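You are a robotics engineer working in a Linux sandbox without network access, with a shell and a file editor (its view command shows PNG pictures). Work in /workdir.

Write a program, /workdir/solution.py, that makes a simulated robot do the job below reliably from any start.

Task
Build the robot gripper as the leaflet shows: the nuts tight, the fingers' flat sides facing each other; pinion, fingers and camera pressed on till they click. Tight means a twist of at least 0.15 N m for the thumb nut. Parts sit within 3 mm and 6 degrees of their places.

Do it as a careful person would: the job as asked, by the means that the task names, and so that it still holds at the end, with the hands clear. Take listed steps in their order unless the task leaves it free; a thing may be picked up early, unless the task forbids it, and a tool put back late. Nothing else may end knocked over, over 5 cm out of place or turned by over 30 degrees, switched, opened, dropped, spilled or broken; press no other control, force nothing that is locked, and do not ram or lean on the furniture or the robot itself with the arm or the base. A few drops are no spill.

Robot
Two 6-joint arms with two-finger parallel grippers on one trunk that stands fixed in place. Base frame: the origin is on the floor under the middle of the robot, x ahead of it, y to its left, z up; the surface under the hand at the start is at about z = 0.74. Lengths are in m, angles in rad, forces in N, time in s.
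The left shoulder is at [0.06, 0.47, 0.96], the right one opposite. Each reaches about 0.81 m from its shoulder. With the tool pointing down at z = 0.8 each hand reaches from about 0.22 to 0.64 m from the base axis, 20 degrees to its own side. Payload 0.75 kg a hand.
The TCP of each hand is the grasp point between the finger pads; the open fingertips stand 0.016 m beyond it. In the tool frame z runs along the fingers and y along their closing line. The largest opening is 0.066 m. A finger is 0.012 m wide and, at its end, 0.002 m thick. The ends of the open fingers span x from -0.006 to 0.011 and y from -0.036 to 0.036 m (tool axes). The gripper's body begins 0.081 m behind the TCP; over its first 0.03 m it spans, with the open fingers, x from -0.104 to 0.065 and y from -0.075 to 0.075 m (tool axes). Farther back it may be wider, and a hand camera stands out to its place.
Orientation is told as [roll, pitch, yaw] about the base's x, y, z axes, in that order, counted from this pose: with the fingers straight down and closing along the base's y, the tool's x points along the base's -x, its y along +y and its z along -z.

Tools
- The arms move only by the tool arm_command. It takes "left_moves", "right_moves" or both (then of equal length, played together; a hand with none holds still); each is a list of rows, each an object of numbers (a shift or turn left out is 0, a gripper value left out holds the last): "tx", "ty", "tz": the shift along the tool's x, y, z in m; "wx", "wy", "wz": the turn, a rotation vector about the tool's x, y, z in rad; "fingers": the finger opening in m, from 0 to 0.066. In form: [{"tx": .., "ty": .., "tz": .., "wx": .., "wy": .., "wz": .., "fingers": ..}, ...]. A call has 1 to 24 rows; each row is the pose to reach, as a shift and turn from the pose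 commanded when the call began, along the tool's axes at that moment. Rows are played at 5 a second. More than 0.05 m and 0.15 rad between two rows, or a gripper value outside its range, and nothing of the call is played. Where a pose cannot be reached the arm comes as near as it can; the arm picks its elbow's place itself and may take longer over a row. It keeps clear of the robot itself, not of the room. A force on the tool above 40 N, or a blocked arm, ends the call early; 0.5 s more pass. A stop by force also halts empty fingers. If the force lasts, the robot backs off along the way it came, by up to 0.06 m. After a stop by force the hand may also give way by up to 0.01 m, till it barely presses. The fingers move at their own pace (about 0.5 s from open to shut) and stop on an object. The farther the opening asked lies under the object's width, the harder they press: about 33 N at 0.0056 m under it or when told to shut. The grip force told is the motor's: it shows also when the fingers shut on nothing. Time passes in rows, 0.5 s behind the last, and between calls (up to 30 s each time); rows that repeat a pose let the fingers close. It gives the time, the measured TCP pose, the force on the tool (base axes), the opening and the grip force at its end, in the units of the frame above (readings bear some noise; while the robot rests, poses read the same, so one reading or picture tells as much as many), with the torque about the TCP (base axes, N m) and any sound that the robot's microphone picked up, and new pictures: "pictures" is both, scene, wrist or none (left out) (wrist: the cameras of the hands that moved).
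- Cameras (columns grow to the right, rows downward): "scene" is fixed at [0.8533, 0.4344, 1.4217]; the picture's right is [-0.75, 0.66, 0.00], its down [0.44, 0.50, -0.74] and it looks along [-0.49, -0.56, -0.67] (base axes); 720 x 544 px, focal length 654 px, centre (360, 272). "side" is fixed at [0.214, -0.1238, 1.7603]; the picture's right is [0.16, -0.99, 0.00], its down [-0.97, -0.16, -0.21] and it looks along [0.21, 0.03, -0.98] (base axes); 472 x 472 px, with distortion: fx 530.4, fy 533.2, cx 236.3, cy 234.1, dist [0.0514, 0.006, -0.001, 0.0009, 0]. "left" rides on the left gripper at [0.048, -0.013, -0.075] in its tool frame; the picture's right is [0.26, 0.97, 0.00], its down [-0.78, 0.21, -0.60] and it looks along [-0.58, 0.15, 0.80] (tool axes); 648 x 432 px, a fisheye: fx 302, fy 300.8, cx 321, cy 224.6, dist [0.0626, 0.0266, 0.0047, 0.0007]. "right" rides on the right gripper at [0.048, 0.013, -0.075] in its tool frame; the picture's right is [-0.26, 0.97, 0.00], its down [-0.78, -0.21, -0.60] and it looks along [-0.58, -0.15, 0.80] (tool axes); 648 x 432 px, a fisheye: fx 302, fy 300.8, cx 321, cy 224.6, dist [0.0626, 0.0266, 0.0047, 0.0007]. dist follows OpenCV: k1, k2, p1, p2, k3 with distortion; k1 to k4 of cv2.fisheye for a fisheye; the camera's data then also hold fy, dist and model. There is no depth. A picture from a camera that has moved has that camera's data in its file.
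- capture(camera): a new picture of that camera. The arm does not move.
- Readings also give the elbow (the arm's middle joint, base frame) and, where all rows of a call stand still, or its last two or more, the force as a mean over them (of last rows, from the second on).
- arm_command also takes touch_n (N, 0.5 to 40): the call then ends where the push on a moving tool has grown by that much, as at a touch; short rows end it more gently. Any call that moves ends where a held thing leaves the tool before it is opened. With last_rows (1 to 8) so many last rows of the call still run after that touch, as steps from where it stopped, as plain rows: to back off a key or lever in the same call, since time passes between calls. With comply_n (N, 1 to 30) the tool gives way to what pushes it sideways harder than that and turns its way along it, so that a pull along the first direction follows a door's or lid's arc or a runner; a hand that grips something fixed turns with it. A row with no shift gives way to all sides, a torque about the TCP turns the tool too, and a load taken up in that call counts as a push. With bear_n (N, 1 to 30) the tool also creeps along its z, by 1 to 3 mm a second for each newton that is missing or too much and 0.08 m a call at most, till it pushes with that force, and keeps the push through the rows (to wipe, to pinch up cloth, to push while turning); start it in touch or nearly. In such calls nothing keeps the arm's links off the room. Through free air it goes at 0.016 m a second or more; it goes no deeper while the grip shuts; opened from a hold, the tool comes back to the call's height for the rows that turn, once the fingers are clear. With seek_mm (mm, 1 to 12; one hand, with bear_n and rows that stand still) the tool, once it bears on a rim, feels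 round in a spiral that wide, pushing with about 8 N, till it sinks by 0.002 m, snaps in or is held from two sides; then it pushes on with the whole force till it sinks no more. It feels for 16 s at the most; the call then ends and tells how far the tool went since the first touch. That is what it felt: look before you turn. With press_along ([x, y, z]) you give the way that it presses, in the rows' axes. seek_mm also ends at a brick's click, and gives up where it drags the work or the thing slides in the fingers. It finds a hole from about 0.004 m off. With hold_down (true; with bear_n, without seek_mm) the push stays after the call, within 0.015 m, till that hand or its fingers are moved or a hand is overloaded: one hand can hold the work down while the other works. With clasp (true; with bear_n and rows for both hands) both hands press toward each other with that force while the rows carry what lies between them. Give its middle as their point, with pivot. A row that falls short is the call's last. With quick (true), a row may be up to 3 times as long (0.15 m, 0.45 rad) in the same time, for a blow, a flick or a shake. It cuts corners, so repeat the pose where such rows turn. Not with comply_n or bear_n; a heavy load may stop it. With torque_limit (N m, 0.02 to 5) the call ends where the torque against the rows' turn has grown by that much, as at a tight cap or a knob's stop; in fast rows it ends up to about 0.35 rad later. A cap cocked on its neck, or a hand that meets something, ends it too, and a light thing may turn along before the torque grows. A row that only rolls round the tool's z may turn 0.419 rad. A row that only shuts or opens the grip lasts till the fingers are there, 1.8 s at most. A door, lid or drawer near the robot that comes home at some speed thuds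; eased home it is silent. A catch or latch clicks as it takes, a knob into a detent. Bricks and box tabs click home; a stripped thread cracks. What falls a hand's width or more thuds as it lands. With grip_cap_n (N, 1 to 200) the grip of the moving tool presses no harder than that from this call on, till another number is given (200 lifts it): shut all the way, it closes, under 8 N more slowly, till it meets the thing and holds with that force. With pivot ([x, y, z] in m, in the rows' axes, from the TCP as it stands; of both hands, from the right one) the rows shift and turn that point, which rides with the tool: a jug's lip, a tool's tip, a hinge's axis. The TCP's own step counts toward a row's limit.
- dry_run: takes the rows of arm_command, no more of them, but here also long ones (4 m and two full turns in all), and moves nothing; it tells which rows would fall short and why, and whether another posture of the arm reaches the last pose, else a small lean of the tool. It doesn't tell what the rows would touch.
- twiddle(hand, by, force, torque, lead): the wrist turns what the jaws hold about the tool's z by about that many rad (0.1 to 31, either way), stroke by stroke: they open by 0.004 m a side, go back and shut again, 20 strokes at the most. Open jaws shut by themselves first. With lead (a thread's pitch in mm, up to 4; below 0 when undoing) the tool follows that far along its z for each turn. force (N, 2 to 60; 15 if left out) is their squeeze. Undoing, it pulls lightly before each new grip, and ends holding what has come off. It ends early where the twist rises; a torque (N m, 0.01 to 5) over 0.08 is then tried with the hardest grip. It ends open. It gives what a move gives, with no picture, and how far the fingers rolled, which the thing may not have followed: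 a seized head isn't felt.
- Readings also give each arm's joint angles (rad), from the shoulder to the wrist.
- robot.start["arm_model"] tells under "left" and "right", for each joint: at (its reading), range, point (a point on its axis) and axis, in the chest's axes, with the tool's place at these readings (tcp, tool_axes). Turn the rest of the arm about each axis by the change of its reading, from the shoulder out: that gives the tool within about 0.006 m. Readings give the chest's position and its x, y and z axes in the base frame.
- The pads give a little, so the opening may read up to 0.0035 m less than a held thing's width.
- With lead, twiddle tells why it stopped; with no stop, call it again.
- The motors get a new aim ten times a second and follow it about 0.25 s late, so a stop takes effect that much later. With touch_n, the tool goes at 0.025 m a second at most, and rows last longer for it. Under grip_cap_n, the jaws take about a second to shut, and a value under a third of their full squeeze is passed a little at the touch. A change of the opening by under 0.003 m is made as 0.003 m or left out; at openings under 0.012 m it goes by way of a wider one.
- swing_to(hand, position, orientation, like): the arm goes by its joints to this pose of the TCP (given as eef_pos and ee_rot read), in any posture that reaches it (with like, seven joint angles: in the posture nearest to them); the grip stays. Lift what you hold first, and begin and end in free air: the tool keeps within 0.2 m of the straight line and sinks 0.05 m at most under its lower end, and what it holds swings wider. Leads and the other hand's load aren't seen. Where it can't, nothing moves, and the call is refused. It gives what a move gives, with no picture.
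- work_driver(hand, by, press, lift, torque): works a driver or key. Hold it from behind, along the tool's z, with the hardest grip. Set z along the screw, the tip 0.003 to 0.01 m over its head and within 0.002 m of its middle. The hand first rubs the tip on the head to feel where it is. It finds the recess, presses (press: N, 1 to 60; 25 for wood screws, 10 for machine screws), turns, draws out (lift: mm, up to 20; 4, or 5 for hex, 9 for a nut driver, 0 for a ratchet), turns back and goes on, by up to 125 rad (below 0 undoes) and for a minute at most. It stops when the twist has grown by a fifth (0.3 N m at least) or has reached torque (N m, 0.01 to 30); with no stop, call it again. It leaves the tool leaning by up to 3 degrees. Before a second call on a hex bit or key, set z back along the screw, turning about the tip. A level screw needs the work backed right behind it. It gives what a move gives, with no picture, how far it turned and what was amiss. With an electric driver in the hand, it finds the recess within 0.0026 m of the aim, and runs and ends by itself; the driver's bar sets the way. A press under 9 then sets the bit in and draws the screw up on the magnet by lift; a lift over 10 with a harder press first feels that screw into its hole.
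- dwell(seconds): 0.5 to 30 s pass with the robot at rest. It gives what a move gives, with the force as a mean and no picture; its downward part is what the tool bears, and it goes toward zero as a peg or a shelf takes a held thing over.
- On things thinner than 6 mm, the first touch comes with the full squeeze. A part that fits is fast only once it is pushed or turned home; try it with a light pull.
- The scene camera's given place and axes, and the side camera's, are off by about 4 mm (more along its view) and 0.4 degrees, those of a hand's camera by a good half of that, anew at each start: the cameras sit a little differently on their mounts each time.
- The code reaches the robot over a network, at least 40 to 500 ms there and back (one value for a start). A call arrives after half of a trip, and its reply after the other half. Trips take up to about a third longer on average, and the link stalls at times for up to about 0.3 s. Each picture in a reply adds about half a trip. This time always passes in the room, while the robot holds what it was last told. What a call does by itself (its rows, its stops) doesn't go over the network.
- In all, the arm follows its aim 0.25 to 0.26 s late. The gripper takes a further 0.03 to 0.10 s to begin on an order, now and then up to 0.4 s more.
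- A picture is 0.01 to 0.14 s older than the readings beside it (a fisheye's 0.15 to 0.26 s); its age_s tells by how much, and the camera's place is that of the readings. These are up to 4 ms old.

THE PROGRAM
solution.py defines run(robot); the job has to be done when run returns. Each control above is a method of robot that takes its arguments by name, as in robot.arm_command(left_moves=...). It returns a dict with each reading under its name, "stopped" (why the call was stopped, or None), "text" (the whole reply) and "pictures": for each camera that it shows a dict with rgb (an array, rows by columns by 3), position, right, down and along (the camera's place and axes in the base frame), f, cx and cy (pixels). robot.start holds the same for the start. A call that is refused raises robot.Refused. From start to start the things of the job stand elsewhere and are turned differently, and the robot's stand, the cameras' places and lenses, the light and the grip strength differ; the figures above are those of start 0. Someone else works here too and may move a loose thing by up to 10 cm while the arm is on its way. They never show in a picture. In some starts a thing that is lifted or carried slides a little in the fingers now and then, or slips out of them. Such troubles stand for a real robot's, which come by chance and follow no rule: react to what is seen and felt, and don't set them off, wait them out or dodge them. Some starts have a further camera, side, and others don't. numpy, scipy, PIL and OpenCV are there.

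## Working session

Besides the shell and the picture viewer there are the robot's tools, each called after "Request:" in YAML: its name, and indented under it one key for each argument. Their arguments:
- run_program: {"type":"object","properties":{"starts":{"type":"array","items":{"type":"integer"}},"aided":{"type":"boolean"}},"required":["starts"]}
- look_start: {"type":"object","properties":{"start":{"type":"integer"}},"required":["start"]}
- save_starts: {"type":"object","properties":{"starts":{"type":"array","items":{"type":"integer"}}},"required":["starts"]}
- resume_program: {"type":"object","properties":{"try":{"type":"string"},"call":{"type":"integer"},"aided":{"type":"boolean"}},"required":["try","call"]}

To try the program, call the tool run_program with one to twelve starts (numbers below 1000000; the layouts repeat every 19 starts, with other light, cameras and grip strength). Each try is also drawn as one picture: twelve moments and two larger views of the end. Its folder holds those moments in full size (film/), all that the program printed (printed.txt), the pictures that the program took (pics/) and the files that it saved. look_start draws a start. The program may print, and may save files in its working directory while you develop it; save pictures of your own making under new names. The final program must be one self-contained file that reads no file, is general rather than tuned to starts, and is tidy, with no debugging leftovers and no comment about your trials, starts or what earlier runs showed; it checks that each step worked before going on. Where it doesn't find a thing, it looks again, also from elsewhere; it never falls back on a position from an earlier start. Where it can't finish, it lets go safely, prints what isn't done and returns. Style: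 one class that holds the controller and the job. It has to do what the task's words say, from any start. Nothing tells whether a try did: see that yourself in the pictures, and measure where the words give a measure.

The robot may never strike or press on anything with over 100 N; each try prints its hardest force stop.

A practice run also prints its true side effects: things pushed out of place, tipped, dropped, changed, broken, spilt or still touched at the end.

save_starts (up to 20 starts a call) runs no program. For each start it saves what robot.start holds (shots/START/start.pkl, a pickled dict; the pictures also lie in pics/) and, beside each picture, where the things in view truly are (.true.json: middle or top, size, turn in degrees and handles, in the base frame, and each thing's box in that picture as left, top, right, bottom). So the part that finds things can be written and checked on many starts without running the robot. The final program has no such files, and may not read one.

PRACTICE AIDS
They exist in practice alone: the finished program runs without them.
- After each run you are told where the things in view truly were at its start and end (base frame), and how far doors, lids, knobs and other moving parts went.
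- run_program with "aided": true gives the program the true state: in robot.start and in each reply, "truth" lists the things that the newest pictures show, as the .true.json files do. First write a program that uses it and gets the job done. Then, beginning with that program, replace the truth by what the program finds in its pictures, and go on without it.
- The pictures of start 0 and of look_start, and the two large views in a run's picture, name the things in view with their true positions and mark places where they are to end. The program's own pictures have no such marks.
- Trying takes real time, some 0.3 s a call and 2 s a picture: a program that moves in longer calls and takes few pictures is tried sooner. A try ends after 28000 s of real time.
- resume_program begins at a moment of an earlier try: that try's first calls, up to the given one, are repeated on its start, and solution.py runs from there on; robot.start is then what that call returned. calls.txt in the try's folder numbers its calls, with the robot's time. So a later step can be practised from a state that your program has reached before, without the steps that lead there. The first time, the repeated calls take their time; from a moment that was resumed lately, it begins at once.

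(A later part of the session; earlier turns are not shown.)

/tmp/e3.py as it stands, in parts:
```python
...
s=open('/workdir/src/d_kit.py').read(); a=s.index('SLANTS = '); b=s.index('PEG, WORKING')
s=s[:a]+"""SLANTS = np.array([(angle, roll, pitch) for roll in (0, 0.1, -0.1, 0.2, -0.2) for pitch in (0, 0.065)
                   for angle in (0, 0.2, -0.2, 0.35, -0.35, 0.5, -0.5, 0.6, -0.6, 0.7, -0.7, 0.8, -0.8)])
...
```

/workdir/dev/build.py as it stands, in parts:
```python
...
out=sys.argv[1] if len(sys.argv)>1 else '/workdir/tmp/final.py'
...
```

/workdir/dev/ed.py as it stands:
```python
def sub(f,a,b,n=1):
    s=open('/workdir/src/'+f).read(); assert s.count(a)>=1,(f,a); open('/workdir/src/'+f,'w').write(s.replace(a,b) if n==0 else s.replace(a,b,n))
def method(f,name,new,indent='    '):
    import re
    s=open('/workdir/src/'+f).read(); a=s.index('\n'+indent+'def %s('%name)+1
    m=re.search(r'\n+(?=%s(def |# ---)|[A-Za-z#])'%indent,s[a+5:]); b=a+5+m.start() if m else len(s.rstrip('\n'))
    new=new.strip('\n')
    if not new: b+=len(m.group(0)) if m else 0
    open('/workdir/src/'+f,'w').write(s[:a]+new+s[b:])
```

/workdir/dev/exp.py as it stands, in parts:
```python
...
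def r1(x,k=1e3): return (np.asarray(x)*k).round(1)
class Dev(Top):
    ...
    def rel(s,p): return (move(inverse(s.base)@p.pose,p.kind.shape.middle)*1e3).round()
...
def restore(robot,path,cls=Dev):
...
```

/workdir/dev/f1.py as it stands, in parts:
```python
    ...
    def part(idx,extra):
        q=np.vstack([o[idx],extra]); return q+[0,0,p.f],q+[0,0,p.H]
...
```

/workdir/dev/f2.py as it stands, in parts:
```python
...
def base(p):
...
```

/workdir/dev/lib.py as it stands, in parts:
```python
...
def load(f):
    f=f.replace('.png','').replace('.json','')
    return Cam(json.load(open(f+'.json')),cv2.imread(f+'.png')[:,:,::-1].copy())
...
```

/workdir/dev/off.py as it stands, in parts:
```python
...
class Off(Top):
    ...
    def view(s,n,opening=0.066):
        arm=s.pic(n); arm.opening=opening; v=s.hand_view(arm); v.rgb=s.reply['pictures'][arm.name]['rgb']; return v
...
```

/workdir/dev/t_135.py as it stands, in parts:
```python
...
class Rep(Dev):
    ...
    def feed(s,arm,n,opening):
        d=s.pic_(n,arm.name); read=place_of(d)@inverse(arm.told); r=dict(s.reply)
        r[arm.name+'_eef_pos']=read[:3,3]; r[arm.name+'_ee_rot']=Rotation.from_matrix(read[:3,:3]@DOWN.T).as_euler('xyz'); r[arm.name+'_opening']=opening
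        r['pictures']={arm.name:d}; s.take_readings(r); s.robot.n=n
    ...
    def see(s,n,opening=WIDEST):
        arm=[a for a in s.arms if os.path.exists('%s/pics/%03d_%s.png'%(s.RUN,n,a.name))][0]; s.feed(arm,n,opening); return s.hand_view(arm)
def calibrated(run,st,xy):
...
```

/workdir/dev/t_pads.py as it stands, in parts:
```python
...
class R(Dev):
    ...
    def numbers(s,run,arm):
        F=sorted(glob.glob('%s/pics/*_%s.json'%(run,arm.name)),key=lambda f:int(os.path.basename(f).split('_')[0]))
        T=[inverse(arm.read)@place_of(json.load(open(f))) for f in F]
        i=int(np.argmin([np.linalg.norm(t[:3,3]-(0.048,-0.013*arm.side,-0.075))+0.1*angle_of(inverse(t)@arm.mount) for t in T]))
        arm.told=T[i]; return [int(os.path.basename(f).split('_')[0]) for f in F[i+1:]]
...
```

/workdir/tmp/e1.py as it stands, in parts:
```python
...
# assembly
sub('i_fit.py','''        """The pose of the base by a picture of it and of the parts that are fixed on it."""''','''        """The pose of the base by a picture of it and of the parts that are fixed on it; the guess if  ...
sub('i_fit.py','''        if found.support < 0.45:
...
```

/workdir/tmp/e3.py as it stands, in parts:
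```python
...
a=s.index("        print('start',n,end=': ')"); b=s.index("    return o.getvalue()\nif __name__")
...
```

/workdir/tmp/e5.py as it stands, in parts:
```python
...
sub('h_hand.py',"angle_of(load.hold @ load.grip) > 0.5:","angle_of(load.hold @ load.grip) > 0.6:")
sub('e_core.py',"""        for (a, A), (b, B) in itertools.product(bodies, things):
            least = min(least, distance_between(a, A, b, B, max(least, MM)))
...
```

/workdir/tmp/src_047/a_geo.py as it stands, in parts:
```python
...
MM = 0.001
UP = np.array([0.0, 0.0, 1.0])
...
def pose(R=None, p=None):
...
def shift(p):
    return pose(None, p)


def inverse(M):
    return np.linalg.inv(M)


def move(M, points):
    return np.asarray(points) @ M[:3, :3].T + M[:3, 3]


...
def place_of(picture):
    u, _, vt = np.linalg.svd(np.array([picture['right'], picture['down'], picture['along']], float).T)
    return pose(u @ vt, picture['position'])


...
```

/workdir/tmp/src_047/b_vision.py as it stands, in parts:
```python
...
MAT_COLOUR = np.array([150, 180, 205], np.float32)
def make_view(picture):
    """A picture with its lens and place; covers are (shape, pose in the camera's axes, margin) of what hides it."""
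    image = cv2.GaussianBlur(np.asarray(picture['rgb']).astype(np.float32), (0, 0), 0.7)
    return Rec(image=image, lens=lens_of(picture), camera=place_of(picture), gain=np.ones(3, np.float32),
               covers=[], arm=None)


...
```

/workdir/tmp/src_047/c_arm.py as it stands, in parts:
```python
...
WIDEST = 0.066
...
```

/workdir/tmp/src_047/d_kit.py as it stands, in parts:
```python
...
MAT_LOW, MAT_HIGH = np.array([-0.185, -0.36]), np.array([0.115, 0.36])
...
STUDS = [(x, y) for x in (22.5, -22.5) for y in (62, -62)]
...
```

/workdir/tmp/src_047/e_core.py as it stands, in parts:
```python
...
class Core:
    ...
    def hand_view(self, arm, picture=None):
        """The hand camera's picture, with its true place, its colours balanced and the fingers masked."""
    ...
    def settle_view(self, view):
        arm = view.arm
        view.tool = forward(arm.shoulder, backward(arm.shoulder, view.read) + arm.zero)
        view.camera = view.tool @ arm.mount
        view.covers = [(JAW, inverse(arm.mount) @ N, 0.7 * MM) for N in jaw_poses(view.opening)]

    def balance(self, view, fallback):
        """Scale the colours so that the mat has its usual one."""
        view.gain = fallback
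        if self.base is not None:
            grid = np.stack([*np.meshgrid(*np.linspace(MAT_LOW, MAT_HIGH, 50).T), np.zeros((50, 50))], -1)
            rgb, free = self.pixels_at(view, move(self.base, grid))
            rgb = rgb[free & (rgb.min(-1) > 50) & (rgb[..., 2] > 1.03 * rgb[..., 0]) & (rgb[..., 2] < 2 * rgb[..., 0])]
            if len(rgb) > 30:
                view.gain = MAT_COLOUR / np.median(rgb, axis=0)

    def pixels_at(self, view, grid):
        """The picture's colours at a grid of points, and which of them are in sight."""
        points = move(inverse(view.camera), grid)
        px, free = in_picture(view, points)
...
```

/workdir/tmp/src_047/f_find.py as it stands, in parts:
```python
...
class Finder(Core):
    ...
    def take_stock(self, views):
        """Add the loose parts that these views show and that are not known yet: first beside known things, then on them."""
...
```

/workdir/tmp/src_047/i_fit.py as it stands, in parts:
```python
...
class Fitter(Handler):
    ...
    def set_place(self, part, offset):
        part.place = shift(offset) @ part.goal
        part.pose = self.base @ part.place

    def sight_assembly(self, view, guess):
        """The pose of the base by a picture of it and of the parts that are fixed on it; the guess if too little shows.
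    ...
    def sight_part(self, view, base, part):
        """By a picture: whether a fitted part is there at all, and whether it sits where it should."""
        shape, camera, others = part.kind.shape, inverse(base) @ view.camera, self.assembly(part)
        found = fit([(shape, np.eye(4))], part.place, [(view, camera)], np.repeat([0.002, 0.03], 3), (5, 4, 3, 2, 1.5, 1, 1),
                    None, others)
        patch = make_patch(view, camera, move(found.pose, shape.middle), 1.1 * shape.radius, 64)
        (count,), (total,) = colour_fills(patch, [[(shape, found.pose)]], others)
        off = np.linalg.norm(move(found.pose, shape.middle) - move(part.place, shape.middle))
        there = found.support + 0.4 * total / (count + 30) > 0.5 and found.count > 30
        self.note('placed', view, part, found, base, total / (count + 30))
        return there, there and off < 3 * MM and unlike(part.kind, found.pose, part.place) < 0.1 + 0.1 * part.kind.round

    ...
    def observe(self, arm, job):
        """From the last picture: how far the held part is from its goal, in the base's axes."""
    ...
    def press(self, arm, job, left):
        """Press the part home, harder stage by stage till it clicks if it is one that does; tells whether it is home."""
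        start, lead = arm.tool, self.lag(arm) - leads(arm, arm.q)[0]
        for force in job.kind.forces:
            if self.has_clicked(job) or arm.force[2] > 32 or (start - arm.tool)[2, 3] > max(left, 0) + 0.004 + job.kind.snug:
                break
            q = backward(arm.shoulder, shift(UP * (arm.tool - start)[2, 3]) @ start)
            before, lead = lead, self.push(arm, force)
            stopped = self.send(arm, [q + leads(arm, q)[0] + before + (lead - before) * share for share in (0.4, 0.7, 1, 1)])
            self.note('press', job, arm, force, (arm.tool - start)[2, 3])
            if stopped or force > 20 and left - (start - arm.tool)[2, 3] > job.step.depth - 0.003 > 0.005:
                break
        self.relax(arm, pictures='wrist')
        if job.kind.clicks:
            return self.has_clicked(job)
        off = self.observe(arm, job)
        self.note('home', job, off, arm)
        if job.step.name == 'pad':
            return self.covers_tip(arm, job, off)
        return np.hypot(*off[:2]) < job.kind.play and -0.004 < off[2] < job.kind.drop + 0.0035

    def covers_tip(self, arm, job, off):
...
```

```bash
cd /workdir && cat src/g_plan.py; cat dev/ed.py dev/f.sh; cat tmp/stub.py
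```

```text
from f_find import *


class Planner(Finder):

    # ------------------------------------------------------------ choosing grips

    def fits(self, kind, M, grip, width, things, gap):
        """Whether the hand has room to come to a grip on a part at M, opened by a gap each side, and to close."""
        tool, opening = M @ grip, min(WIDEST, width + 2 * gap)
        return all(self.clearance(None, tool @ shift((0, 0, -back)), opened, near, False, kind.dip) > least
                   for back, opened, near, least in ((0, opening, things, 0.25 * gap), (0.02, opening, things, 1.5 * MM),
                                                     (0, min(width, opening), [], 0.25 * gap)))

    def grip_costs(self, kind, M, floor, rise=0.02, final=False):
        """For each arm, the cost of each grip on a part at M that has to rise by some height or, if final, to be fitted."""
        grips = grips_of(kind)
        tools = M @ grips.poses
        rows, spans = tools[:, 2], JAW.corners[:, 1] + grips.widths[:, None] / 2 + 0.004
        jaws = rows[:, :3] @ (JAW.corners * (1, 0, 1)).T - np.abs(rows[:, 1:2]) * spans
        lowest = rows[:, 3] + np.minimum(jaws.min(1) - MM, (rows[:, :3] @ PALM.corners.T).min(1) - 0.006)
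        chosen = (lowest > floor - kind.dip) & (grips.costs < (1 if final else np.inf))
        tilt, skew = np.arccos(np.clip(-rows[chosen, 2], -1, 1)), rows[chosen, 1]
        costs = np.full((2, len(tools)), np.inf, np.float32)
        for cost, arm in zip(costs, self.arms):
            low, *away = (strain(arm, backward(arm.shoulder, poses)) for poses in (
                tools[chosen], shift(UP * rise) @ tools[chosen], tools[chosen] @ shift((0, 0, -0.025))))
            cost[chosen] = np.max([low, *away], axis=0) + 0.8 * tilt ** 2 + 6 * np.maximum(0, tilt - 0.7) ** 2 + 3 * skew ** 2
            if final:
                cost[chosen] += 3 * low + kind.upright * tilt ** 2 + 15 * np.maximum(0, tilt - 0.5) ** 2 + 20 * skew ** 2
        return costs

    def free_spots(self, part, briefly=False):
        """Roomy places on the mat for a part: for either arm and for both; for a brief rest, if need be, a tighter one."""
        xs, ys = np.arange(MAT_LOW[0] + 0.02, MAT_HIGH[0] - 0.02, 0.01), np.arange(MAT_LOW[1] + 0.02, MAT_HIGH[1] - 0.01, 0.01)
        local = np.stack([*np.meshgrid(xs, ys), np.zeros((len(ys), len(xs)))], -1).reshape(-1, 3)
        spots, room = move(self.base, local), 0.02 + np.minimum(local[:, :2] - MAT_LOW, MAT_HIGH - local[:, :2]).min(1)
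        for shape, M in self.known_things(part):
            points = move(M, shape.points[::5])
            apart = np.linalg.norm(spots[:, None, :2] - points[:, :2], axis=-1)
            room = np.minimum(room, (apart + 0.02 * (shape is self.fixtures.flat) - 0.02 * (shape is self.base_shape)).min(1))
        room = np.minimum(room - part.kind.shape.radius, 0.045)
        far = np.array([np.linalg.norm((spots - arm.shoulder)[:, :2], axis=1) for arm in self.arms])
        chosen, for_both = [], np.maximum(0, far.max(0) - 0.5)
        for awkward in (*np.abs(far - 0.42), for_both, for_both):
            taken = sum(np.linalg.norm(spots - spots[k], axis=1) < 0.06 for k in chosen)
            chosen.append(np.argmax(room - 0.1 * awkward - taken))
        if briefly and for_both[chosen].min() > 0.07:
            chosen.append(np.argmax(room - 0.6 * for_both - (room < 0.006)))
        return spots[chosen]

    def first_grips(self, part, things, slants, gap):
        """For each arm and grip on a loose part, the least cost and the slant of the hand that gives it."""
        kind, grips, costs = part.kind, grips_of(part.kind), []
        for slant in slants:
            poses, askew = slanted(part.pose @ grips.poses, slant) @ inverse(grips.poses), np.linalg.norm(slant)
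            near = things + [(kind.hull, part.pose)] * bool(askew)
            costs.append(self.grip_costs(kind, poses, self.base[2, 3] - MAT_THICKNESS) + 3 * askew)
            for g in np.flatnonzero(np.isfinite(costs[-1].min(0))):
                if not self.fits(kind, poses[g], grips.poses[g], grips.widths[g] + SLANT_WIDTH * askew, near, gap):
                    costs[-1][:, g] = np.inf
        least = np.min(costs, axis=0)
        if kind.name == 'finger':  # it binds on its peg in a nearly straight arm, which cannot give way
            least += [8 * np.fmax(0, 0.8 - backward(arm.shoulder, part.pose @ grips.poses)[:, 2]) for arm in self.arms]
        for arm, g in part.shunned:
            least[int(arm is self.arms[1])] += 0.7 * np.exp(-(np.abs(grips.poses - grips.poses[g]).max((1, 2)) / 0.3) ** 2)
        return least, slants[np.argmin(costs, axis=0)]

    def plan(self, part, step, at_once=True):
        """The next move of a part toward a step's place: arm, grip, and where to put it, if need be on the mat first.

        Where no grip is in reach the hand comes at a slant, and the part turns as the fingers close."""
        kind, grips, things, verdicts = part.kind, grips_of(part.kind), self.obstacles(part), {}
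        floor = self.base[2, 3]

        def roomy(M, g, gap):
            key = (np.round(M @ grips.poses[g], 4) + 0.0).tobytes()
            if key not in verdicts:
                verdicts[key] = self.fits(kind, M, grips.poses[g], grips.widths[g], things, gap)
            return verdicts[key]

        for count, gap, good_enough in ((1, 0.004, 2.5), (7, 0.004, 4), (13, 0.004, 5), (None, 0.004, 5), (None, 0.002, np.inf)):
            start, slants = self.first_grips(part, things, SLANTS[:count], gap)
            if start.min() < good_enough:
                break
        places = list(shift(UP * kind.drop) @ self.base @ step.place @ kind.alike)
        coming = [self.grip_costs(kind, M, floor, step.depth + 0.01, True) for M in places]
        for M, costs in zip(places, coming):
            costs[:, [g for g in np.flatnonzero(np.isfinite(costs.min(0))) if not roomy(M, g, 0.001)]] = np.inf
        if kind.name == 'nut':
            coming = list(np.max([np.roll(coming, turn_steps, 0) for turn_steps in range(4)], axis=0))
        going, goals, barred = list(coming), len(places), np.where(~slants.any(-1) & at_once, 0, np.inf)
        if (start + barred + np.min(coming, axis=0) + grips.costs).min() > REGRIP:
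            spots = self.free_spots(part, at_once)
            for spot, up, heading in itertools.product(spots, kind.stands, np.arange(12) * np.pi / 6):
                places.append(laid(kind.shape, rot_z(heading) @ turn_onto(up, UP), spot[:2], floor))
                coming.append(self.grip_costs(kind, tipped(kind, places[-1], grips.poses), floor))
                going.append(self.grip_costs(kind, places[-1], floor))
        coming, going, final = np.array(coming), np.array(going), np.arange(len(places)) < goals
        for _ in range(300):
            to_go = np.where(final, 0, np.inf).astype(np.float32)
            for _ in range(4):
                holding = (coming + to_go[:, None, None]).min(0) + grips.costs
                to_go = np.where(final, 0, (going + holding).min((1, 2)) + REGRIP).astype(np.float32)
            onward = coming + to_go[:, None, None]
            onward[:goals] += barred
            total = start + onward.min(0) + grips.costs
            if not np.isfinite(total.min()):
                break
            k, g = np.unravel_index(np.argmin(total), total.shape)
            i = np.argmin(onward[:, k, g])
            place = places[i] if final[i] else tipped(kind, places[i], grips.poses[[g]])[0]
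            checks = [] if final[i] else [(coming, place, g), (going, places[i], np.argmin((going[i] + holding).min(0)))]
            crowded = [(costs, h) for costs, M, h in checks if not roomy(M, h, 0.004)]
            if not crowded:
                self.note('plan', total.min())
                return Rec(arm=self.arms[k], index=g, grip=grips.poses[g], slant=slants[k, g], width=grips.widths[g],
                           place=place, rest=places[i], final=final[i])
            for costs, h in crowded:
                costs[i][:, (np.abs(grips.poses - grips.poses[h]) < (0.14, 0.14, 0.14, 0.003)).all((1, 2))] = np.inf
        return None

    def gets_hemmed_in(self, part, step):
        """Whether the parts to be fitted before a step would bar most of the good grips on a loose part."""
        kind, grips = part.kind, grips_of(part.kind)
        coming = [(self.kit[other.name].shape, self.base @ other.place) for other in self.steps[:step.number] if not other.part]
        if not coming or np.linalg.norm((part.pose - self.base)[:3, 3]) > 0.25:
            return False
        costs = self.grip_costs(kind, part.pose, self.base[2, 3] - MAT_THICKNESS).min(0) + grips.costs
        good = []
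        for g in np.argsort(costs)[:np.isfinite(costs).sum()]:
            if len(good) == 30 or good and costs[g] > costs[good[0]] + 0.7:
                break
            if self.fits(kind, part.pose, grips.poses[g], grips.widths[g], [(self.base_shape, self.base)], 0.004):
                good.append(g)
        return 4 * sum(self.clearance(None, part.pose @ grips.poses[g], min(WIDEST, grips.widths[g] + 0.016), coming, False, 0.02)
                       > 0.006 for g in good) <= len(good)
def sub(f,a,b,n=1):
    s=open('/workdir/src/'+f).read(); assert s.count(a)>=1,(f,a); open('/workdir/src/'+f,'w').write(s.replace(a,b) if n==0 else s.replace(a,b,n))
def method(f,name,new,indent='    '):
    import re
    s=open('/workdir/src/'+f).read(); a=s.index('\n'+indent+'def %s('%name)+1
    m=re.search(r'\n+(?=%s(def |# ---)|[A-Za-z#])'%indent,s[a+5:]); b=a+5+m.start() if m else len(s.rstrip('\n'))
    new=new.strip('\n')
    if not new: b+=len(m.group(0)) if m else 0
    open('/workdir/src/'+f,'w').write(s[:a]+new+s[b:])
f () 
{ 
    awk -v a=$2 -v b=$3 '{n=substr($1,2)+0; if(n>=a&&n<=b)print}' runs/$1/log.txt
}
import sys; sys.path.insert(0,'/workdir/dev')
from exp import *
def run(robot):
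    c=Dev(Proxy(robot)); guarded(c,c.run)
```

```bash
cd /workdir && python - <<'EOF'
import glob,re,numpy as np
rows=[]
for f in sorted(glob.glob('runs/04[0-6]*/log.txt')+glob.glob('runs/03[5-9]*/log.txt')):
    L=open(f).read().split('\n'); cur=None
    for i,l in enumerate(L):
        if 'TRY keeper' in l: cur=l
        elif 'TRY' in l: cur=None
        if 'HOME' in l and cur:
            pl=[]
            for m in L[i+1:i+30]:
                if 'PLACED keeper' in m: pl.append(m[m.index('sup'):m.index('#')])
                if 'DONE' in m or 'TROUBLE' in m or 'TRY' in m: pl.append(m.split()[2]); break
            rows.append((f[5:-8],l.split(']')[0],re.search(r'HOME (\[.*?\] \[.*?\])',l).group(1),pl))
print(len(rows))
def nums(s): return np.array(re.findall(r'-?\d+\.?\d*',s),float)
H=np.array([nums(r[2]) for r in rows]); print(np.percentile(np.abs(H),[50,90,98,100],axis=0).round(1))
for r,h in zip(rows,H):
    if abs(h[3])>1.2 or abs(h[5])>1.2 or len(r[3])!=2 or r[3][-1]!='DONE': print(re.sub(' +',' ',str(r)))
P=np.array([nums(r[3][0]) for r in rows if r[3] and r[3][0].startswith('sup')]); print(np.percentile(np.abs(P),[0,2,10,50,90,98,100],axis=0).round(2))
EOF
```

```text
148
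[[0.4 0.6 2.7 0.3 0.3 0.2]
 [0.9 1.4 4.6 1.  0.7 0.4]
 [1.2 1.8 6.3 3.  0.9 0.6]
 [3.3 2.3 8.8 4.1 2.2 1.5]]
('035_start13', '[178 602', '[ 0.5 -1.4 3.7] [-2.3 0.2 -0.4]', ['sup 0.93 n 186 fill 0.45 [ 0.1 -0.3 -0.1] [-0.2 -0. -0.2] ', 'DONE'])
('035_start17', '[164 504', '[ 0.7 -0.2 8.8] [0.2 0.7 0.1]', ['TRY'])
('035_start17', '[167 510', '[ 3.3 -1.4 4.6] [-0.2 -0.4 0.6]', ['TRY'])
('035_start17', '[170 516', '[ 1. -1.8 7.9] [-0.2 0.1 0.2]', ['TROUBLE'])
('037_start25', '[183 526', '[ 0.1 -0.1 4.1] [ 3.2 0.7 -0.1]', ['sup 0.82 n 208 fill 0.46 [0. 0.6 0.4] [-0.3 0.2 0.2] ', 'DONE'])
('040_start60', '[153 424', '[-0.8 -0.6 2.5] [ 1.7 0.5 -0.1]', ['sup 0.83 n 183 fill 0.45 [0.2 0.7 1. ] [0.2 0.4 0. ] ', 'DONE'])
('040_start62', '[215 675', '[-0.2 -0.6 2.1] [ 1.6 -0.4 0.2]', ['sup 0.89 n 191 fill 0.43 [0.1 0.3 0.6] [ 0. 0.1 -0. ] ', 'DONE'])
('040_start62', '[244 767', '[-0.9 -1.7 2.9] [-1.6 0.6 0.1]', ['sup 0.85 n 187 fill 0.44 [-0.3 -0.4 -0.7] [-0.3 -0.1 -0.2] ', 'DONE'])
('043_start77', '[159 440', '[ 1.6 -2.3 5.1] [-0.3 -0.6 0.4]', ['TRY'])
('043_start77', '[162 446', '[ 0.8 -0.8 5. ] [-0.2 -0.3 0. ]', ['sup 0.36 n 226 fill -0.33 [ 2.7 -0. -0.7] [-0.2 -0.1 0.1] ', 'sup 0.32 n 190 fill 0.09 [ 1.3 -0.1 -2.3] [0.5 2.7 0.4] ', 'sup 0.43 n 238 fill -0.24 [-0.9 -0.7 -1.1] [-0.5 -0.3 -0.6] ', 'TROUBLE'])
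('043_start77', '[243 759', '[1.8 0.6 7.9] [ 4.1 0.5 -1.5]', ['TRY'])
('043_start87', '[187 474', '[-0.1 -0.7 2.4] [-3.1 -0.7 -0.1]', ['sup 0.77 n 182 fill 0.51 [ 0.1 0.1 -0. ] [-0.1 -0.1 -0.3] ', 'DONE'])
('043_start94', '[155 409', '[-1.2 0.1 3.9] [-2.3 0.2 0. ]', ['sup 0.88 n 207 fill 0.52 [0.1 0. 0.8] [ 0.2 0.2 -0.1] ', 'DONE'])
('046_start113', '[171 455', '[-0.1 1.2 3.6] [3. 0.7 0.3]', ['sup 0.92 n 198 fill 0.48 [-0.2 0.7 -1.2] [-0. 0.9 0.1] ', 'DONE'])
('046_start133', '[225 583', '[-0.3 0.2 2.6] [1.4 1. 0.4]', ['sup 0.92 n 251 fill 0.49 [-0. -0.4 -0.2] [0.1 1.1 0. ] ', 'DONE'])
[[3.6000e-01 1.6900e+02 3.3000e-01 0.0000e+00 0.0000e+00 0.0000e+00
  0.0000e+00 0.0000e+00 0.0000e+00]
 [7.3000e-01 1.7200e+02 4.1000e-01 0.0000e+00 0.0000e+00 0.0000e+00
  0.0000e+00 0.0000e+00 0.0000e+00]
 [8.2000e-01 1.8300e+02 4.4000e-01 0.0000e+00 0.0000e+00 1.0000e-01
  1.0000e-01 0.0000e+00 0.0000e+00]
 [8.9000e-01 1.9800e+02 4.8000e-01 1.0000e-01 3.0000e-01 5.0000e-01
  2.0000e-01 2.0000e-01 1.0000e-01]
 [9.2000e-01 2.2000e+02 5.1000e-01 2.0000e-01 8.0000e-01 1.2000e+00
  6.0000e-01 5.0000e-01 2.0000e-01]
 [9.3000e-01 2.4344e+02 5.3000e-01 3.2000e-01 1.2000e+00 1.8300e+00
  1.0000e+00 9.0000e-01 3.0000e-01]
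 [9.3000e-01 2.6900e+02 5.5000e-01 2.7000e+00 1.3000e+00 2.6000e+00
  1.3000e+00 1.1000e+00 4.0000e-01]]
```

```bash
cd /workdir && cat > dev/t_138.py <<'EOF'
import sys; sys.path.insert(0,'/workdir/dev')
from t_135 import *
os.makedirs('/tmp/o138',exist_ok=True); os.chdir('/tmp/o138'); os.system('rm -f *.jpg')
c=calibrated('047',138,(0.455,-0.1))
def fitted(k):
    st=c.steps[k]; p=Rec(kind=c.kit[st.name],step=st,goal=st.place,failures=0,shunned=[],handy=True,sure=0); st.part=p; c.set_place(p,np.zeros(3)); c.parts.append(p); st.done=True; return p
if __name__=='__main__':
    for k in range(5): fitted(k)
    arm=c.arms[1]; st=c.steps[5]; kind=c.kit['keeper']
    c.feed(arm,213,0.0135)
    hold=inverse(arm.tool)@c.base@shift(UP*0.0114)@st.place
    arm.load=Rec(kind=kind,part=None,hold=hold,grip=inverse(hold),width=0.015,support=0.99,job=None)
    job=Rec(step=st,kind=kind,base=c.base,place=st.place,goal=st.place)
    for n in (211,211,211,212,213,215,217):
        c.feed(arm,n,0.0135); off=c.observe(arm,job); print('OFF',n,r1(off[:3]),r1(off[3:],57.3))
    arm.load=None; p=fitted(5)
    for n in (220,221,236,251):
        v=c.see(n); b=c.sight_assembly(v,c.base); print(n,c.sight_part(v,b,p))
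EOF
python dev/t_138.py 2>&1 | tail -50
```

```text
base 0.72 1698
base 0.75 1721
base 0.72 1198
base 0.80 1302
base 0.72 1512
base 0.73 1264
base 0.73 1228
base 0.78 1779
base 0.74 1582
base 0.80 1150
base 0.81 1231
base 0.78 1375
base 0.77 1632
base 0.78 1739
rms 1.00 [ 455.89 -104.46  749.77    0.      0.     -0.33]
ck x 30
Traceback (most recent call last):
  File "/workdir/dev/t_138.py", line 10, in <module>
    c.feed(arm,213,0.0135)
    ~~~~~~^^^^^^^^^^^^^^^^
  File "/workdir/dev/t_135.py", line 12, in feed
    d=s.pic_(n,arm.name); read=place_of(d)@inverse(arm.told); r=dict(s.reply)
  File "/workdir/dev/t_135.py", line 10, in pic_
    f='%s/pics/%03d_%s'%(s.RUN,n,name); d=json.load(open(f+'.json')); d['rgb']=cv2.imread(f+'.png')[...,::-1].copy(); return d
                                                    ~~~~^^^^^^^^^^^
FileNotFoundError: [Errno 2] No such file or directory: '/workdir/runs/047_start138/pics/213_left.json'
```

```bash
cd /workdir && sed -i "s/arm=c.arms\[1\]; st/arm=[a for a in c.arms if a.name=='right'][0]; st/" dev/t_138.py && python dev/t_138.py 2>&1 | tail -50
```

```text
  hold sup 0.82 n 194 in 0.95 [ 0.7  0.7 -3.  -0.   0.2  0.2] #1
  assembly sup 0.68 n 561 [ 0.8  0.5 -0.6 -0.  -0.3  0.3] #2
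OFF 211 [ 0.4 -3.2 29. ] [ 0.4  1.7 -0.6]
  hold sup 0.87 n 188 in 0.96 [-0.  -0.2 -0.3 -0.1  0.2  0. ] #3
  assembly sup 0.69 n 612 [ 0.8  0.5 -0.5 -0.  -0.3  0.3] #4
OFF 211 [ 0.4 -3.4 28.7] [ 0.3  2.  -0.6]
  hold sup 0.87 n 189 in 0.96 [-0.  -0.1 -0.1 -0.   0.2 -0. ] #5
  assembly sup 0.68 n 616 [ 0.8  0.5 -0.5 -0.  -0.3  0.3] #6
OFF 211 [ 0.4 -3.5 28.5] [ 0.3  2.1 -0.6]
  hold sup 0.89 n 186 in 0.97 [ 0.1  0.   0.4  0.3  0.2 -0.1] #7
  assembly sup 0.72 n 582 [ 0.9  0.7  0.   0.  -0.5  0.3] #8
OFF 212 [-0.5 -0.8 19.4] [ 0.6  2.1 -0.5]
  hold sup 0.90 n 183 in 0.95 [-0.1  0.1 -0.2 -0.5  0.1  0. ] #9
  assembly sup 0.74 n 466 [ 1.2  0.6 -0.8  0.1 -0.3  0.3] #10
OFF 213 [-0.1 -0.1  8.9] [-0.4  1.3 -0.1]
  hold sup 0.90 n 124 in 0.94 [ 0.2  0.8 -0.2  1.6  0.  -0.1] #11
  assembly sup 0.69 n 462 [ 1.2  1.  -0.2 -0.  -0.2  0.5] #12
OFF 215 [ 1.  -0.9  7.6] [ 2.1  1.  -0.9]
  hold sup 0.90 n 123 in 0.96 [0.  1.1 0.3 2.1 0.1 0. ] #13
  assembly sup 0.72 n 449 [ 1.4  0.6 -0.7 -0.  -0.1  0.2] #14
OFF 217 [0.9 0.  6.8] [ 4.1  1.1 -0.8]
  assembly sup 0.60 n 1187 [ 1.1  0.5  0.6 -0.   0.4  0.1] #15
PLACED keeper sup 0.88 n 195 fill 0.44 [0.9 0.1 3.8] [ 3.   0.5 -0.9] #16
220 (True, np.False_)
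  assembly sup 0.66 n 1714 [-0.3  0.2  0.3 -0.3 -0.   0.4] #17
PLACED keeper sup 0.31 n 226 fill 0.61 [1.5 0.  0. ] [-0.1 -0.6 -0.2] #18
221 (True, True)
  assembly sup 0.62 n 1167 [-0.2  1.2  0.1  0.  -0.1  0.6] #19
PLACED keeper sup 0.31 n 225 fill 0.52 [ 1.   0.2 -0. ] [-1.5  1.1  0.9] #20
236 (True, True)
  assembly sup 0.44 n 1145 [ 1.1  0.7  1.  -0.1  0.   0.3] #21
PLACED keeper sup 0.42 n 226 fill 0.57 [1.4 0.1 2.5] [ 1.8  0.1 -1.4] #22
251 (True, True)
```

```bash
cd /workdir && cat > dev/t_keep.py <<'EOF'
"""evidence for rightly placed keepers in the pictures that follow their fitting"""
import sys; sys.path.insert(0,'/workdir/dev')
from t_pads import *
class K(R):
    def note(s,tag,*a):
        if tag=='placed': s.got=a
for run in sorted(glob.glob('/workdir/runs/'+sys.argv[1])):
    if not os.path.exists(run+'/ck_done6.pkl'): continue
    c=restore(Rec(start={},Refused=Exception),run+'/ck_done6.pkl',K); out=[]
    N=sorted((n,a.name) for a in c.arms for n in c.numbers(run,a))[:3]
    for n,name in N:
        arm=[a for a in c.arms if a.name==name][0]; c.feed(run,arm,n,WIDEST); v=c.hand_view(arm); b=c.sight_assembly(v,c.base)
        for k in (5,6):
            try: r=c.sight_part(v,b,c.steps[k].part)
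            except Exception as e: continue
            _,p,f,_,fill=c.got
            if f.count>140: out.append('%.2f%+.2f(%d)%s'%(f.support,fill,f.count,'' if r[1] else '!'))
    print(run[-12:],' '.join(out),flush=True)
EOF
timeout 500 python dev/t_keep.py '04[36]_*'
```

```text
043_start110 0.80+0.15(282)
043_start122 0.24-0.56(292)!
/043_start77 0.03-0.65(227)! 0.07-0.35(277)!
/043_start80 
/043_start81 
/043_start85 0.28-0.47(203)! 0.11-0.53(248)! 0.02-0.64(260)!
/043_start87 
/043_start88 
/043_start90 
/043_start92 
/043_start94 
/043_start97 
046_start108 0.25-0.45(191)! 0.25-0.57(242)!
046_start109 0.85+0.48(176)
046_start111 
046_start113 0.01-0.47(206)! 0.01-0.48(212)!
046_start116 
046_start119 
046_start131 0.06-0.42(242)! 0.15-0.44(234)! 0.31-0.44(225)! 0.13-0.41(248)! 0.21-0.36(292)! 0.23-0.29(264)!
046_start133 0.62-0.03(144) 0.28-0.39(170)!
046_start134 0.04-0.52(252)!
046_start137 
046_start139 0.20-0.54(152)! 0.13-0.14(226)!
046_start141 0.16-0.07(217)!
```

```bash
cd /workdir && sed -i "s/for a in c.arms for n in c.numbers(run,a))\[:3\]/for a in c.arms if not a.parked for n in c.numbers(run,a))[:14]/; s/if f.count>140/if f.count>170 and len(out)<7/" dev/t_keep.py && timeout 550 python dev/t_keep.py '046_*'
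```

```text
046_start108 0.86+0.17(171) 0.70-0.05(220) 0.82+0.54(212) 0.75+0.34(191) 0.85+0.56(188) 0.48-0.24(227)! 0.81+0.54(237)
046_start109 0.85+0.48(176) 0.84+0.47(176) 0.61+0.16(212) 0.31-0.34(242)! 0.66+0.33(185) 0.50-0.17(201)!
046_start111 0.92+0.52(197) 0.47-0.21(220)! 0.86+0.54(219) 0.84+0.56(219) 0.84+0.56(219) 0.84+0.55(219) 0.55-0.18(180)!
046_start113 0.82+0.20(236) 0.81+0.11(221) 0.74-0.07(257) 0.43+0.29(317) 0.51-0.29(216)! 0.67+0.41(310) 0.64+0.00(221)
046_start116 0.80+0.54(212) 0.74+0.31(221) 0.83+0.58(186) 0.89+0.46(201) 0.88+0.44(198)
046_start119 0.51-0.39(193)! 0.57+0.59(276)! 0.78+0.25(196) 0.67+0.04(232) 0.75-0.06(219)
046_start131 0.87+0.40(233) 0.83+0.27(215) 0.75+0.09(201) 0.38+0.15(206)! 0.61-0.24(210) 0.73+0.44(198)
046_start133 0.68-0.18(175) 0.77+0.50(202) 0.78+0.14(193) 0.91+0.46(209) 0.91+0.43(202)
046_start134 0.66+0.25(255) 0.60+0.07(254) 0.68-0.08(217) 0.44+0.37(212) 0.37-0.26(268)! 0.56+0.10(278) 0.44-0.23(214)!
046_start137 0.92+0.35(216) 0.65+0.35(217) 0.85+0.42(235) 0.67+0.22(249) 0.57+0.18(310) 0.72+0.53(182) 0.86+0.56(203)
046_start139 0.62-0.41(195)! 0.83+0.54(205) 0.80+0.30(179) 0.87+0.58(206)
046_start141 0.82+0.58(204) 0.90+0.52(211) 0.75+0.29(185) 0.83+0.54(171)
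```

```bash
cd /workdir && cat > dev/t_bal.py <<'EOF'
import sys; sys.path.insert(0,'/workdir/dev')
from t_pads import *
def gains(c,v):
    grid = np.stack([*np.meshgrid(*np.linspace(MAT_LOW, MAT_HIGH, 50).T), np.zeros((50, 50))], -1)
    rgb, free = c.pixels_at(v, move(c.base, grid))
    o=rgb[free & (rgb.min(-1) > 50) & (rgb[..., 2] > 1.03 * rgb[..., 0]) & (rgb[..., 2] < 2 * rgb[..., 0])]
    old=np.median(o,0) if len(o)>30 else np.full(3,np.nan)
    rgb=rgb[free & (rgb.min(-1) > 50)]; tint=np.log(rgb[:,2]/rgb[:,0]); plain=tint[(tint>-0.35)&(tint<0.7)]
    new=np.full(3,np.nan)
    if len(plain)>30:
        new=np.median(rgb[np.abs(tint-np.percentile(plain,70))<0.15],0)
    return old,new,len(o),len(plain)
if __name__=='__main__':
  for run in sorted(glob.glob('/workdir/runs/'+sys.argv[1])):
    if not os.path.exists(run+'/ck_ready.pkl'): continue
    c=restore(Rec(start={},Refused=Exception),run+'/ck_ready.pkl',R)
    for arm in c.arms:
        F=sorted(glob.glob('%s/pics/*_%s.json'%(run,arm.name)),key=lambda f:int(os.path.basename(f).split('_')[0]))
        st=pickle.load(open(run+'/ck_ready.pkl','rb'))
        d=json.load(open(F[0])); 
        arm.told=arm.told0 if hasattr(arm,'told0') else None
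        rows=[]
        for f in F[1::2]:
            d=json.load(open(f)); d['rgb']=cv2.imread(f[:-5]+'.png')[...,::-1].copy()
            v=make_view(d); v.arm=arm; v.opening=0.04
            told=pose(np.array([[0.26*arm.side,0.97,0],[-0.78,0.21*arm.side,-0.6],[-0.58,0.15*arm.side,0.8]]).T,(0.048,-0.013*arm.side,-0.075))
            u,_,w=np.linalg.svd(told[:3,:3]); told[:3,:3]=u@w
            v.read=place_of(d)@inverse(told); c.settle_view(v)
            o,n,a,b=gains(c,v); rows.append(np.r_[np.log(o[2]/o[0]),np.log(n[2]/n[0]),np.log(n[1]/o[1]),a,b,int(os.path.basename(f).split('_')[0])])
        r=np.array(rows); dd=r[:,1]-r[:,0]
        print(run[-12:],arm.name[0],len(r),'old tint',np.nanpercentile(r[:,0],[0,50,100]).round(2),'new',np.nanpercentile(r[:,1],[0,50,100]).round(2),'d',np.nanpercentile(dd,[0,50,100]).round(2),'light',np.nanpercentile(r[:,2],[0,50,100]).round(2),'nan',np.isnan(r[:,:2]).sum(0),int(r[np.nanargmin(dd),5]),flush=True)
EOF
timeout 550 python dev/t_bal.py '046_*' 2>&1 | sed 's/  */ /g'
```

```text
046_start108 r 88 old tint [0.17 0.18 0.19] new [0.17 0.18 0.2 ] d [-0. 0. 0.] light [-0. 0. 0.] nan [0 0] 203
046_start108 l 17 old tint [0.24 0.25 0.25] new [0.24 0.25 0.25] d [-0. 0. 0.] light [-0. 0. 0.01] nan [0 0] 255
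046_start109 r 55 old tint [0.2 0.24 0.26] new [0.21 0.24 0.26] d [-0.01 0. 0.01] light [-0. 0. 0.01] nan [0 0] 161
046_start109 l 40 old tint [0.21 0.23 0.24] new [0.21 0.23 0.24] d [-0. 0. 0.01] light [-0.01 0. 0.01] nan [0 0] 206
046_start111 r 95 old tint [0.28 0.3 0.31] new [-0.12 0.3 0.31] d [-0.43 0. 0.02] light [-0.01 0. 0.08] nan [0 0] 112
046_start111 l 11 old tint [0.29 0.29 0.31] new [0.29 0.3 0.31] d [-0. 0. 0.01] light [-0. 0. 0.] nan [0 0] 227
046_start113 r 55 old tint [0.36 0.38 0.4 ] new [0.37 0.39 0.4 ] d [-0. 0. 0.02] light [-0.01 -0. 0.03] nan [0 0] 435
046_start113 l 47 old tint [0.25 0.28 0.29] new [0.25 0.28 0.29] d [-0. 0. 0.03] light [-0. 0. 0.01] nan [0 0] 54
046_start116 r 91 old tint [0.3 0.32 0.33] new [0.31 0.32 0.33] d [-0. 0. 0.02] light [-0.01 0. 0.01] nan [0 0] 625
046_start116 l 17 old tint [0.31 0.35 0.37] new [0.35 0.36 0.36] d [-0. 0. 0.04] light [-0.01 0. 0.01] nan [0 0] 246
046_start119 r 94 old tint [0.33 0.35 0.37] new [0.34 0.35 0.37] d [-0. 0. 0.02] light [-0.02 0. 0.01] nan [0 0] 223
046_start119 l 16 old tint [0.3 0.32 0.33] new [0.31 0.32 0.33] d [-0. 0. 0.02] light [-0. 0. 0.03] nan [0 0] 261
046_start131 r 63 old tint [0.23 0.25 0.26] new [0.24 0.25 0.27] d [-0. 0. 0.01] light [-0.01 0. 0.01] nan [0 0] 72
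046_start131 l 33 old tint [0.27 0.29 0.31] new [0.28 0.29 0.31] d [-0.01 0. 0.02] light [-0. 0. 0.01] nan [0 0] 690
046_start133 r 83 old tint [0.28 0.3 0.31] new [0.28 0.3 0.31] d [-0. 0. 0.02] light [-0.01 0. 0.01] nan [0 0] 759
046_start133 l 20 old tint [0.19 0.23 0.24] new [0.2 0.23 0.24] d [-0. 0. 0.01] light [-0. 0. 0.01] nan [0 0] 214
046_start134 r 80 old tint [0.32 0.38 0.4 ] new [-0.04 0.39 0.4 ] d [-0.39 0. 0.06] light [-0.02 0. 0.06] nan [0 0] 269
046_start134 l 66 old tint [0.14 0.16 0.17] new [0.14 0.16 0.17] d [-0. -0. 0.] light [-0. 0. 0.] nan [0 0] 98
046_start137 r 33 old tint [0.21 0.22 0.24] new [0.21 0.22 0.24] d [-0. 0. 0.01] light [-0. 0. 0.01] nan [0 0] 760
046_start137 l 102 old tint [0.18 0.22 0.24] new [0.19 0.22 0.24] d [-0. 0. 0.06] light [-0. 0. 0.01] nan [0 0] 44
046_start139 r 76 old tint [0.34 0.37 0.39] new [0.35 0.38 0.39] d [-0. 0. 0.02] light [-0.01 0. 0.03] nan [0 0] 681
046_start139 l 18 old tint [0.37 0.41 0.42] new [0.41 0.42 0.43] d [0.01 0.01 0.06] light [-0.01 -0. 0.01] nan [0 0] 32
046_start141 r 90 old tint [0.28 0.3 0.32] new [0.29 0.31 0.32] d [-0. 0. 0.02] light [-0.01 0. 0.01] nan [0 0] 191
046_start141 l 20 old tint [0.27 0.29 0.3 ] new [0.28 0.29 0.3 ] d [-0. 0. 0.01] light [-0. 0. 0.01] nan [0 0] 260
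```

```bash
cd /workdir && sed -i 's/np.percentile(plain,70))<0.15/np.percentile(plain,90))<0.13/; s/F\[1::2\]/F[1::1]/' dev/t_bal.py && (timeout 550 python dev/t_bal.py '046_*1[13][14]' 2>&1 | sed 's/  */ /g' & timeout 550 python dev/t_bal.py '043_*[89]?' 2>&1 | sed 's/  */ /g' | cut -c1-140; wait)
```

```text
046_start111 r 190 old tint [0.24 0.3 0.32] new [0.28 0.3 0.32] d [-0. 0. 0.05] light [-0.01 0. 0.03] nan [0 0] 152
046_start111 l 21 old tint [0.27 0.29 0.31] new [0.28 0.3 0.31] d [-0.01 0. 0.01] light [-0. 0. 0.01] nan [0 0] 191
046_start131 r 125 old tint [0.23 0.25 0.26] new [0.23 0.25 0.27] d [-0. 0. 0.02] light [-0.01 0. 0.02] nan [0 0] 410
046_start131 l 65 old tint [0.26 0.29 0.31] new [0.27 0.29 0.31] d [-0.01 0. 0.02] light [-0. 0. 0.02] nan [0 0] 690
046_start134 r 159 old tint [0.32 0.38 0.4 ] new [0.34 0.39 0.4 ] d [-0. 0. 0.06] light [-0.01 0. 0.04] nan [0 0] 268
046_start134 l 132 old tint [0.14 0.16 0.17] new [0.14 0.16 0.17] d [-0. 0. 0.] light [-0. 0. 0.] nan [0 0] 284
/043_start80 r 48 old tint [0.23 0.25 0.29] new [0.23 0.25 0.29] d [-0. 0. 0.01] light [-0. 0. 0.01] nan [0 0] 87
/043_start80 l 192 old tint [0.2 0.26 0.29] new [0.24 0.26 0.29] d [-0. 0. 0.04] light [-0.01 0. 0.02] nan [0 0] 218
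/043_start81 r 178 old tint [0.28 0.3 0.32] new [0.29 0.3 0.32] d [-0. 0. 0.03] light [-0.01 0. 0.01] nan [0 0] 174
/043_start81 l 39 old tint [0.14 0.15 0.16] new [0.14 0.15 0.16] d [-0. 0. 0.] light [-0. 0. 0.] nan [0 0] 34
/043_start85 r 146 old tint [0.25 0.27 0.28] new [0.25 0.27 0.28] d [-0. 0. 0.01] light [-0.01 0. 0.02] nan [0 0] 651
/043_start85 l 47 old tint [0.24 0.25 0.26] new [0.24 0.25 0.26] d [-0. 0. 0.01] light [-0. 0. 0.01] nan [0 0] 638
/043_start87 r 53 old tint [0.22 0.24 0.25] new [0.22 0.24 0.25] d [-0. 0. 0.01] light [-0. 0. 0.01] nan [0 0] 526
/043_start87 l 158 old tint [0.23 0.25 0.27] new [0.24 0.25 0.27] d [-0. 0. 0.01] light [-0. 0. 0.01] nan [0 0] 93
/043_start88 r 118 old tint [0.26 0.29 0.31] new [0.28 0.29 0.32] d [-0. 0. 0.03] light [-0.02 0. 0.02] nan [0 0] 447
/043_start88 l 93 old tint [0.28 0.31 0.32] new [0.28 0.31 0.32] d [-0. 0. 0.02] light [-0.01 0. 0.01] nan [0 0] 226
/043_start90 r 120 old tint [0.28 0.32 0.34] new [0.29 0.33 0.34] d [-0. 0. 0.04] light [-0. 0. 0.03] nan [0 0] 712
/043_start90 l 102 old tint [0.31 0.34 0.36] new [0.32 0.35 0.36] d [-0. 0. 0.02] light [-0.01 0. 0.02] nan [0 0] 122
/043_start92 r 170 old tint [0.17 0.19 0.2 ] new [0.17 0.19 0.2 ] d [-0.01 0. 0.01] light [-0. 0. 0.02] nan [0 0] 162
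/043_start92 l 26 old tint [0.29 0.31 0.32] new [0.29 0.31 0.32] d [-0. 0. 0.01] light [-0. 0. 0.01] nan [0 0] 185
/043_start94 r 96 old tint [0.16 0.18 0.19] new [0.16 0.18 0.19] d [-0. 0. 0.01] light [-0. 0. 0.01] nan [0 0] 148
/043_start94 l 91 old tint [0.24 0.27 0.29] new [0.25 0.27 0.29] d [-0. 0. 0.03] light [-0.01 0. 0.04] nan [0 0] 115
/043_start97 r 172 old tint [0.26 0.3 0.32] new [0.28 0.31 0.32] d [-0. 0. 0.03] light [-0.01 0. 0.02] nan [0 0] 164
/043_start97 l 33 old tint [0.33 0.36 0.37] new [0.35 0.36 0.37] d [-0. 0. 0.03] light [-0. 0. 0.02] nan [1 1] 716
```

```bash
cd /workdir && python - <<'EOF'
import sys; sys.path.insert(0,'dev')
from ed import *
method('e_core.py','balance','''
    def balance(self, view, fallback):
        """Scale the colours so that the mat, under any cast the bluest of the large pale things, has its usual one."""
        view.gain = fallback
        if self.base is not None:
            grid = np.stack([*np.meshgrid(*np.linspace(MAT_LOW, MAT_HIGH, 50).T), np.zeros((50, 50))], -1)
            rgb, free = self.pixels_at(view, move(self.base, grid))
            rgb = rgb[free & (rgb.min(-1) > 50)]
            tints = np.log(rgb[:, 2] / rgb[:, 0])
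            pale = tints[(tints > -0.35) & (tints < 0.7)]
            if len(pale) > 30:
                view.gain = MAT_COLOUR / np.median(rgb[np.abs(tints - np.percentile(pale, 90)) < 0.13], axis=0)
''')
sub('i_fit.py','''        """By a picture: whether a fitted part is there at all, and whether it sits where it should."""''',
'''        """By a picture: whether a fitted part is there at all, and whether it sits where it should.

        A keeper has the colour of the track under it, so only its edges count."""''')
sub('i_fit.py','''        there = found.support + 0.4 * total / (count + 30) > 0.5 and found.count > 30
''','''        by_colour = -0.1 if part.kind.name == 'keeper' else 0.4 * total / (count + 30)
        there = found.support + by_colour > 0.5 and found.count > 30
''')
sub('i_fit.py','''        return np.hypot(*off[:2]) < job.kind.play and -0.004 < off[2] < job.kind.drop + 0.0035
''','''        one_end_up = job.step.name == 'keeper' and off[2] + abs(off[3]) * STUDS[0][1] * MM > job.step.depth - 0.0025
        return np.hypot(*off[:2]) < job.kind.play and -0.004 < off[2] < job.kind.drop + 0.0035 and not one_end_up
''')
EOF
python dev/t_138.py 2>&1 | tail -12
cat > dev/t_135b.py <<'EOF'
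import sys; sys.path.insert(0,'/workdir/dev')
from t_135 import *
os.chdir('/tmp/o135'); os.system('rm -f *.jpg /tmp/c135.pkl')
c=calibrated('047',135,(0.455,-0.1))
V=[c.see(n) for n in (32,33,35,36,38,42,43,45,46,48,49,51)]
print([v.gain.round(2) for v in V[4:8]])
c.take_stock(V)
for p in c.parts: print(p.kind.name,'%.2f'%p.score,c.rel(p))
EOF
python dev/t_135b.py 2>&1 | tail -24
```

```text
  assembly sup 0.61 n 1187 [ 1.1  0.5  0.5 -0.   0.4  0.1] #15
PLACED keeper sup 0.88 n 195 fill 0.44 [0.9 0.1 3.8] [ 3.   0.5 -0.9] #16
220 (True, np.False_)
  assembly sup 0.66 n 1713 [-0.3  0.2  0.3 -0.3 -0.   0.4] #17
PLACED keeper sup 0.31 n 223 fill 0.63 [ 1.6  0.  -0. ] [-0.1 -0.6 -0.2] #18
221 (np.False_, np.False_)
  assembly sup 0.62 n 1167 [-0.2  1.2  0.1  0.  -0.1  0.6] #19
PLACED keeper sup 0.31 n 226 fill 0.52 [1.  0.1 0.1] [-1.6  1.1  0.8] #20
236 (np.False_, np.False_)
  assembly sup 0.44 n 1145 [ 1.1  0.7  1.  -0.1  0.   0.3] #21
PLACED keeper sup 0.41 n 225 fill 0.56 [1.4 0.1 2.5] [ 1.7  0.1 -1.3] #22
251 (np.False_, np.False_)
base 0.77 1238
base 0.79 1243
base 0.79 1412
base 0.76 1644
base 0.78 1739
rms 0.87 [463.62 -97.34 751.13   0.     0.     0.13]
ck x 30
[array([1.29, 1.36, 1.48], dtype=float32), array([0.91, 1.06, 1.23], dtype=float32), array([1.04, 1.22, 1.42], dtype=float32), array([1.09, 1.28, 1.49], dtype=float32)]
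track 1.18 [-138.   86.    8.]
keeper 0.92 [ 87. 216.  14.]
keeper 1.00 [ 41. 216.  13.]
rack 1.01 [ 120. -310.   12.]
rack 0.92 [-108. -156.   12.]
servo 0.93 [89. 10. 25.]
finger 0.95 [ -30. -211.   32.]
finger 0.93 [ -30. -156.   33.]
camera 1.01 [ 27. 329.  21.]
nut 0.97 [ -15. -319.    7.]
nut 0.99 [  34. -130.    7.]
nut 0.97 [-111. -345.    8.]
nut 0.97 [  22. -248.    8.]
pinion 0.92 [-87. 291.   8.]
pad 1.01 [-157. -254.   11.]
pad 0.96 [ 126. -265.    2.]
```

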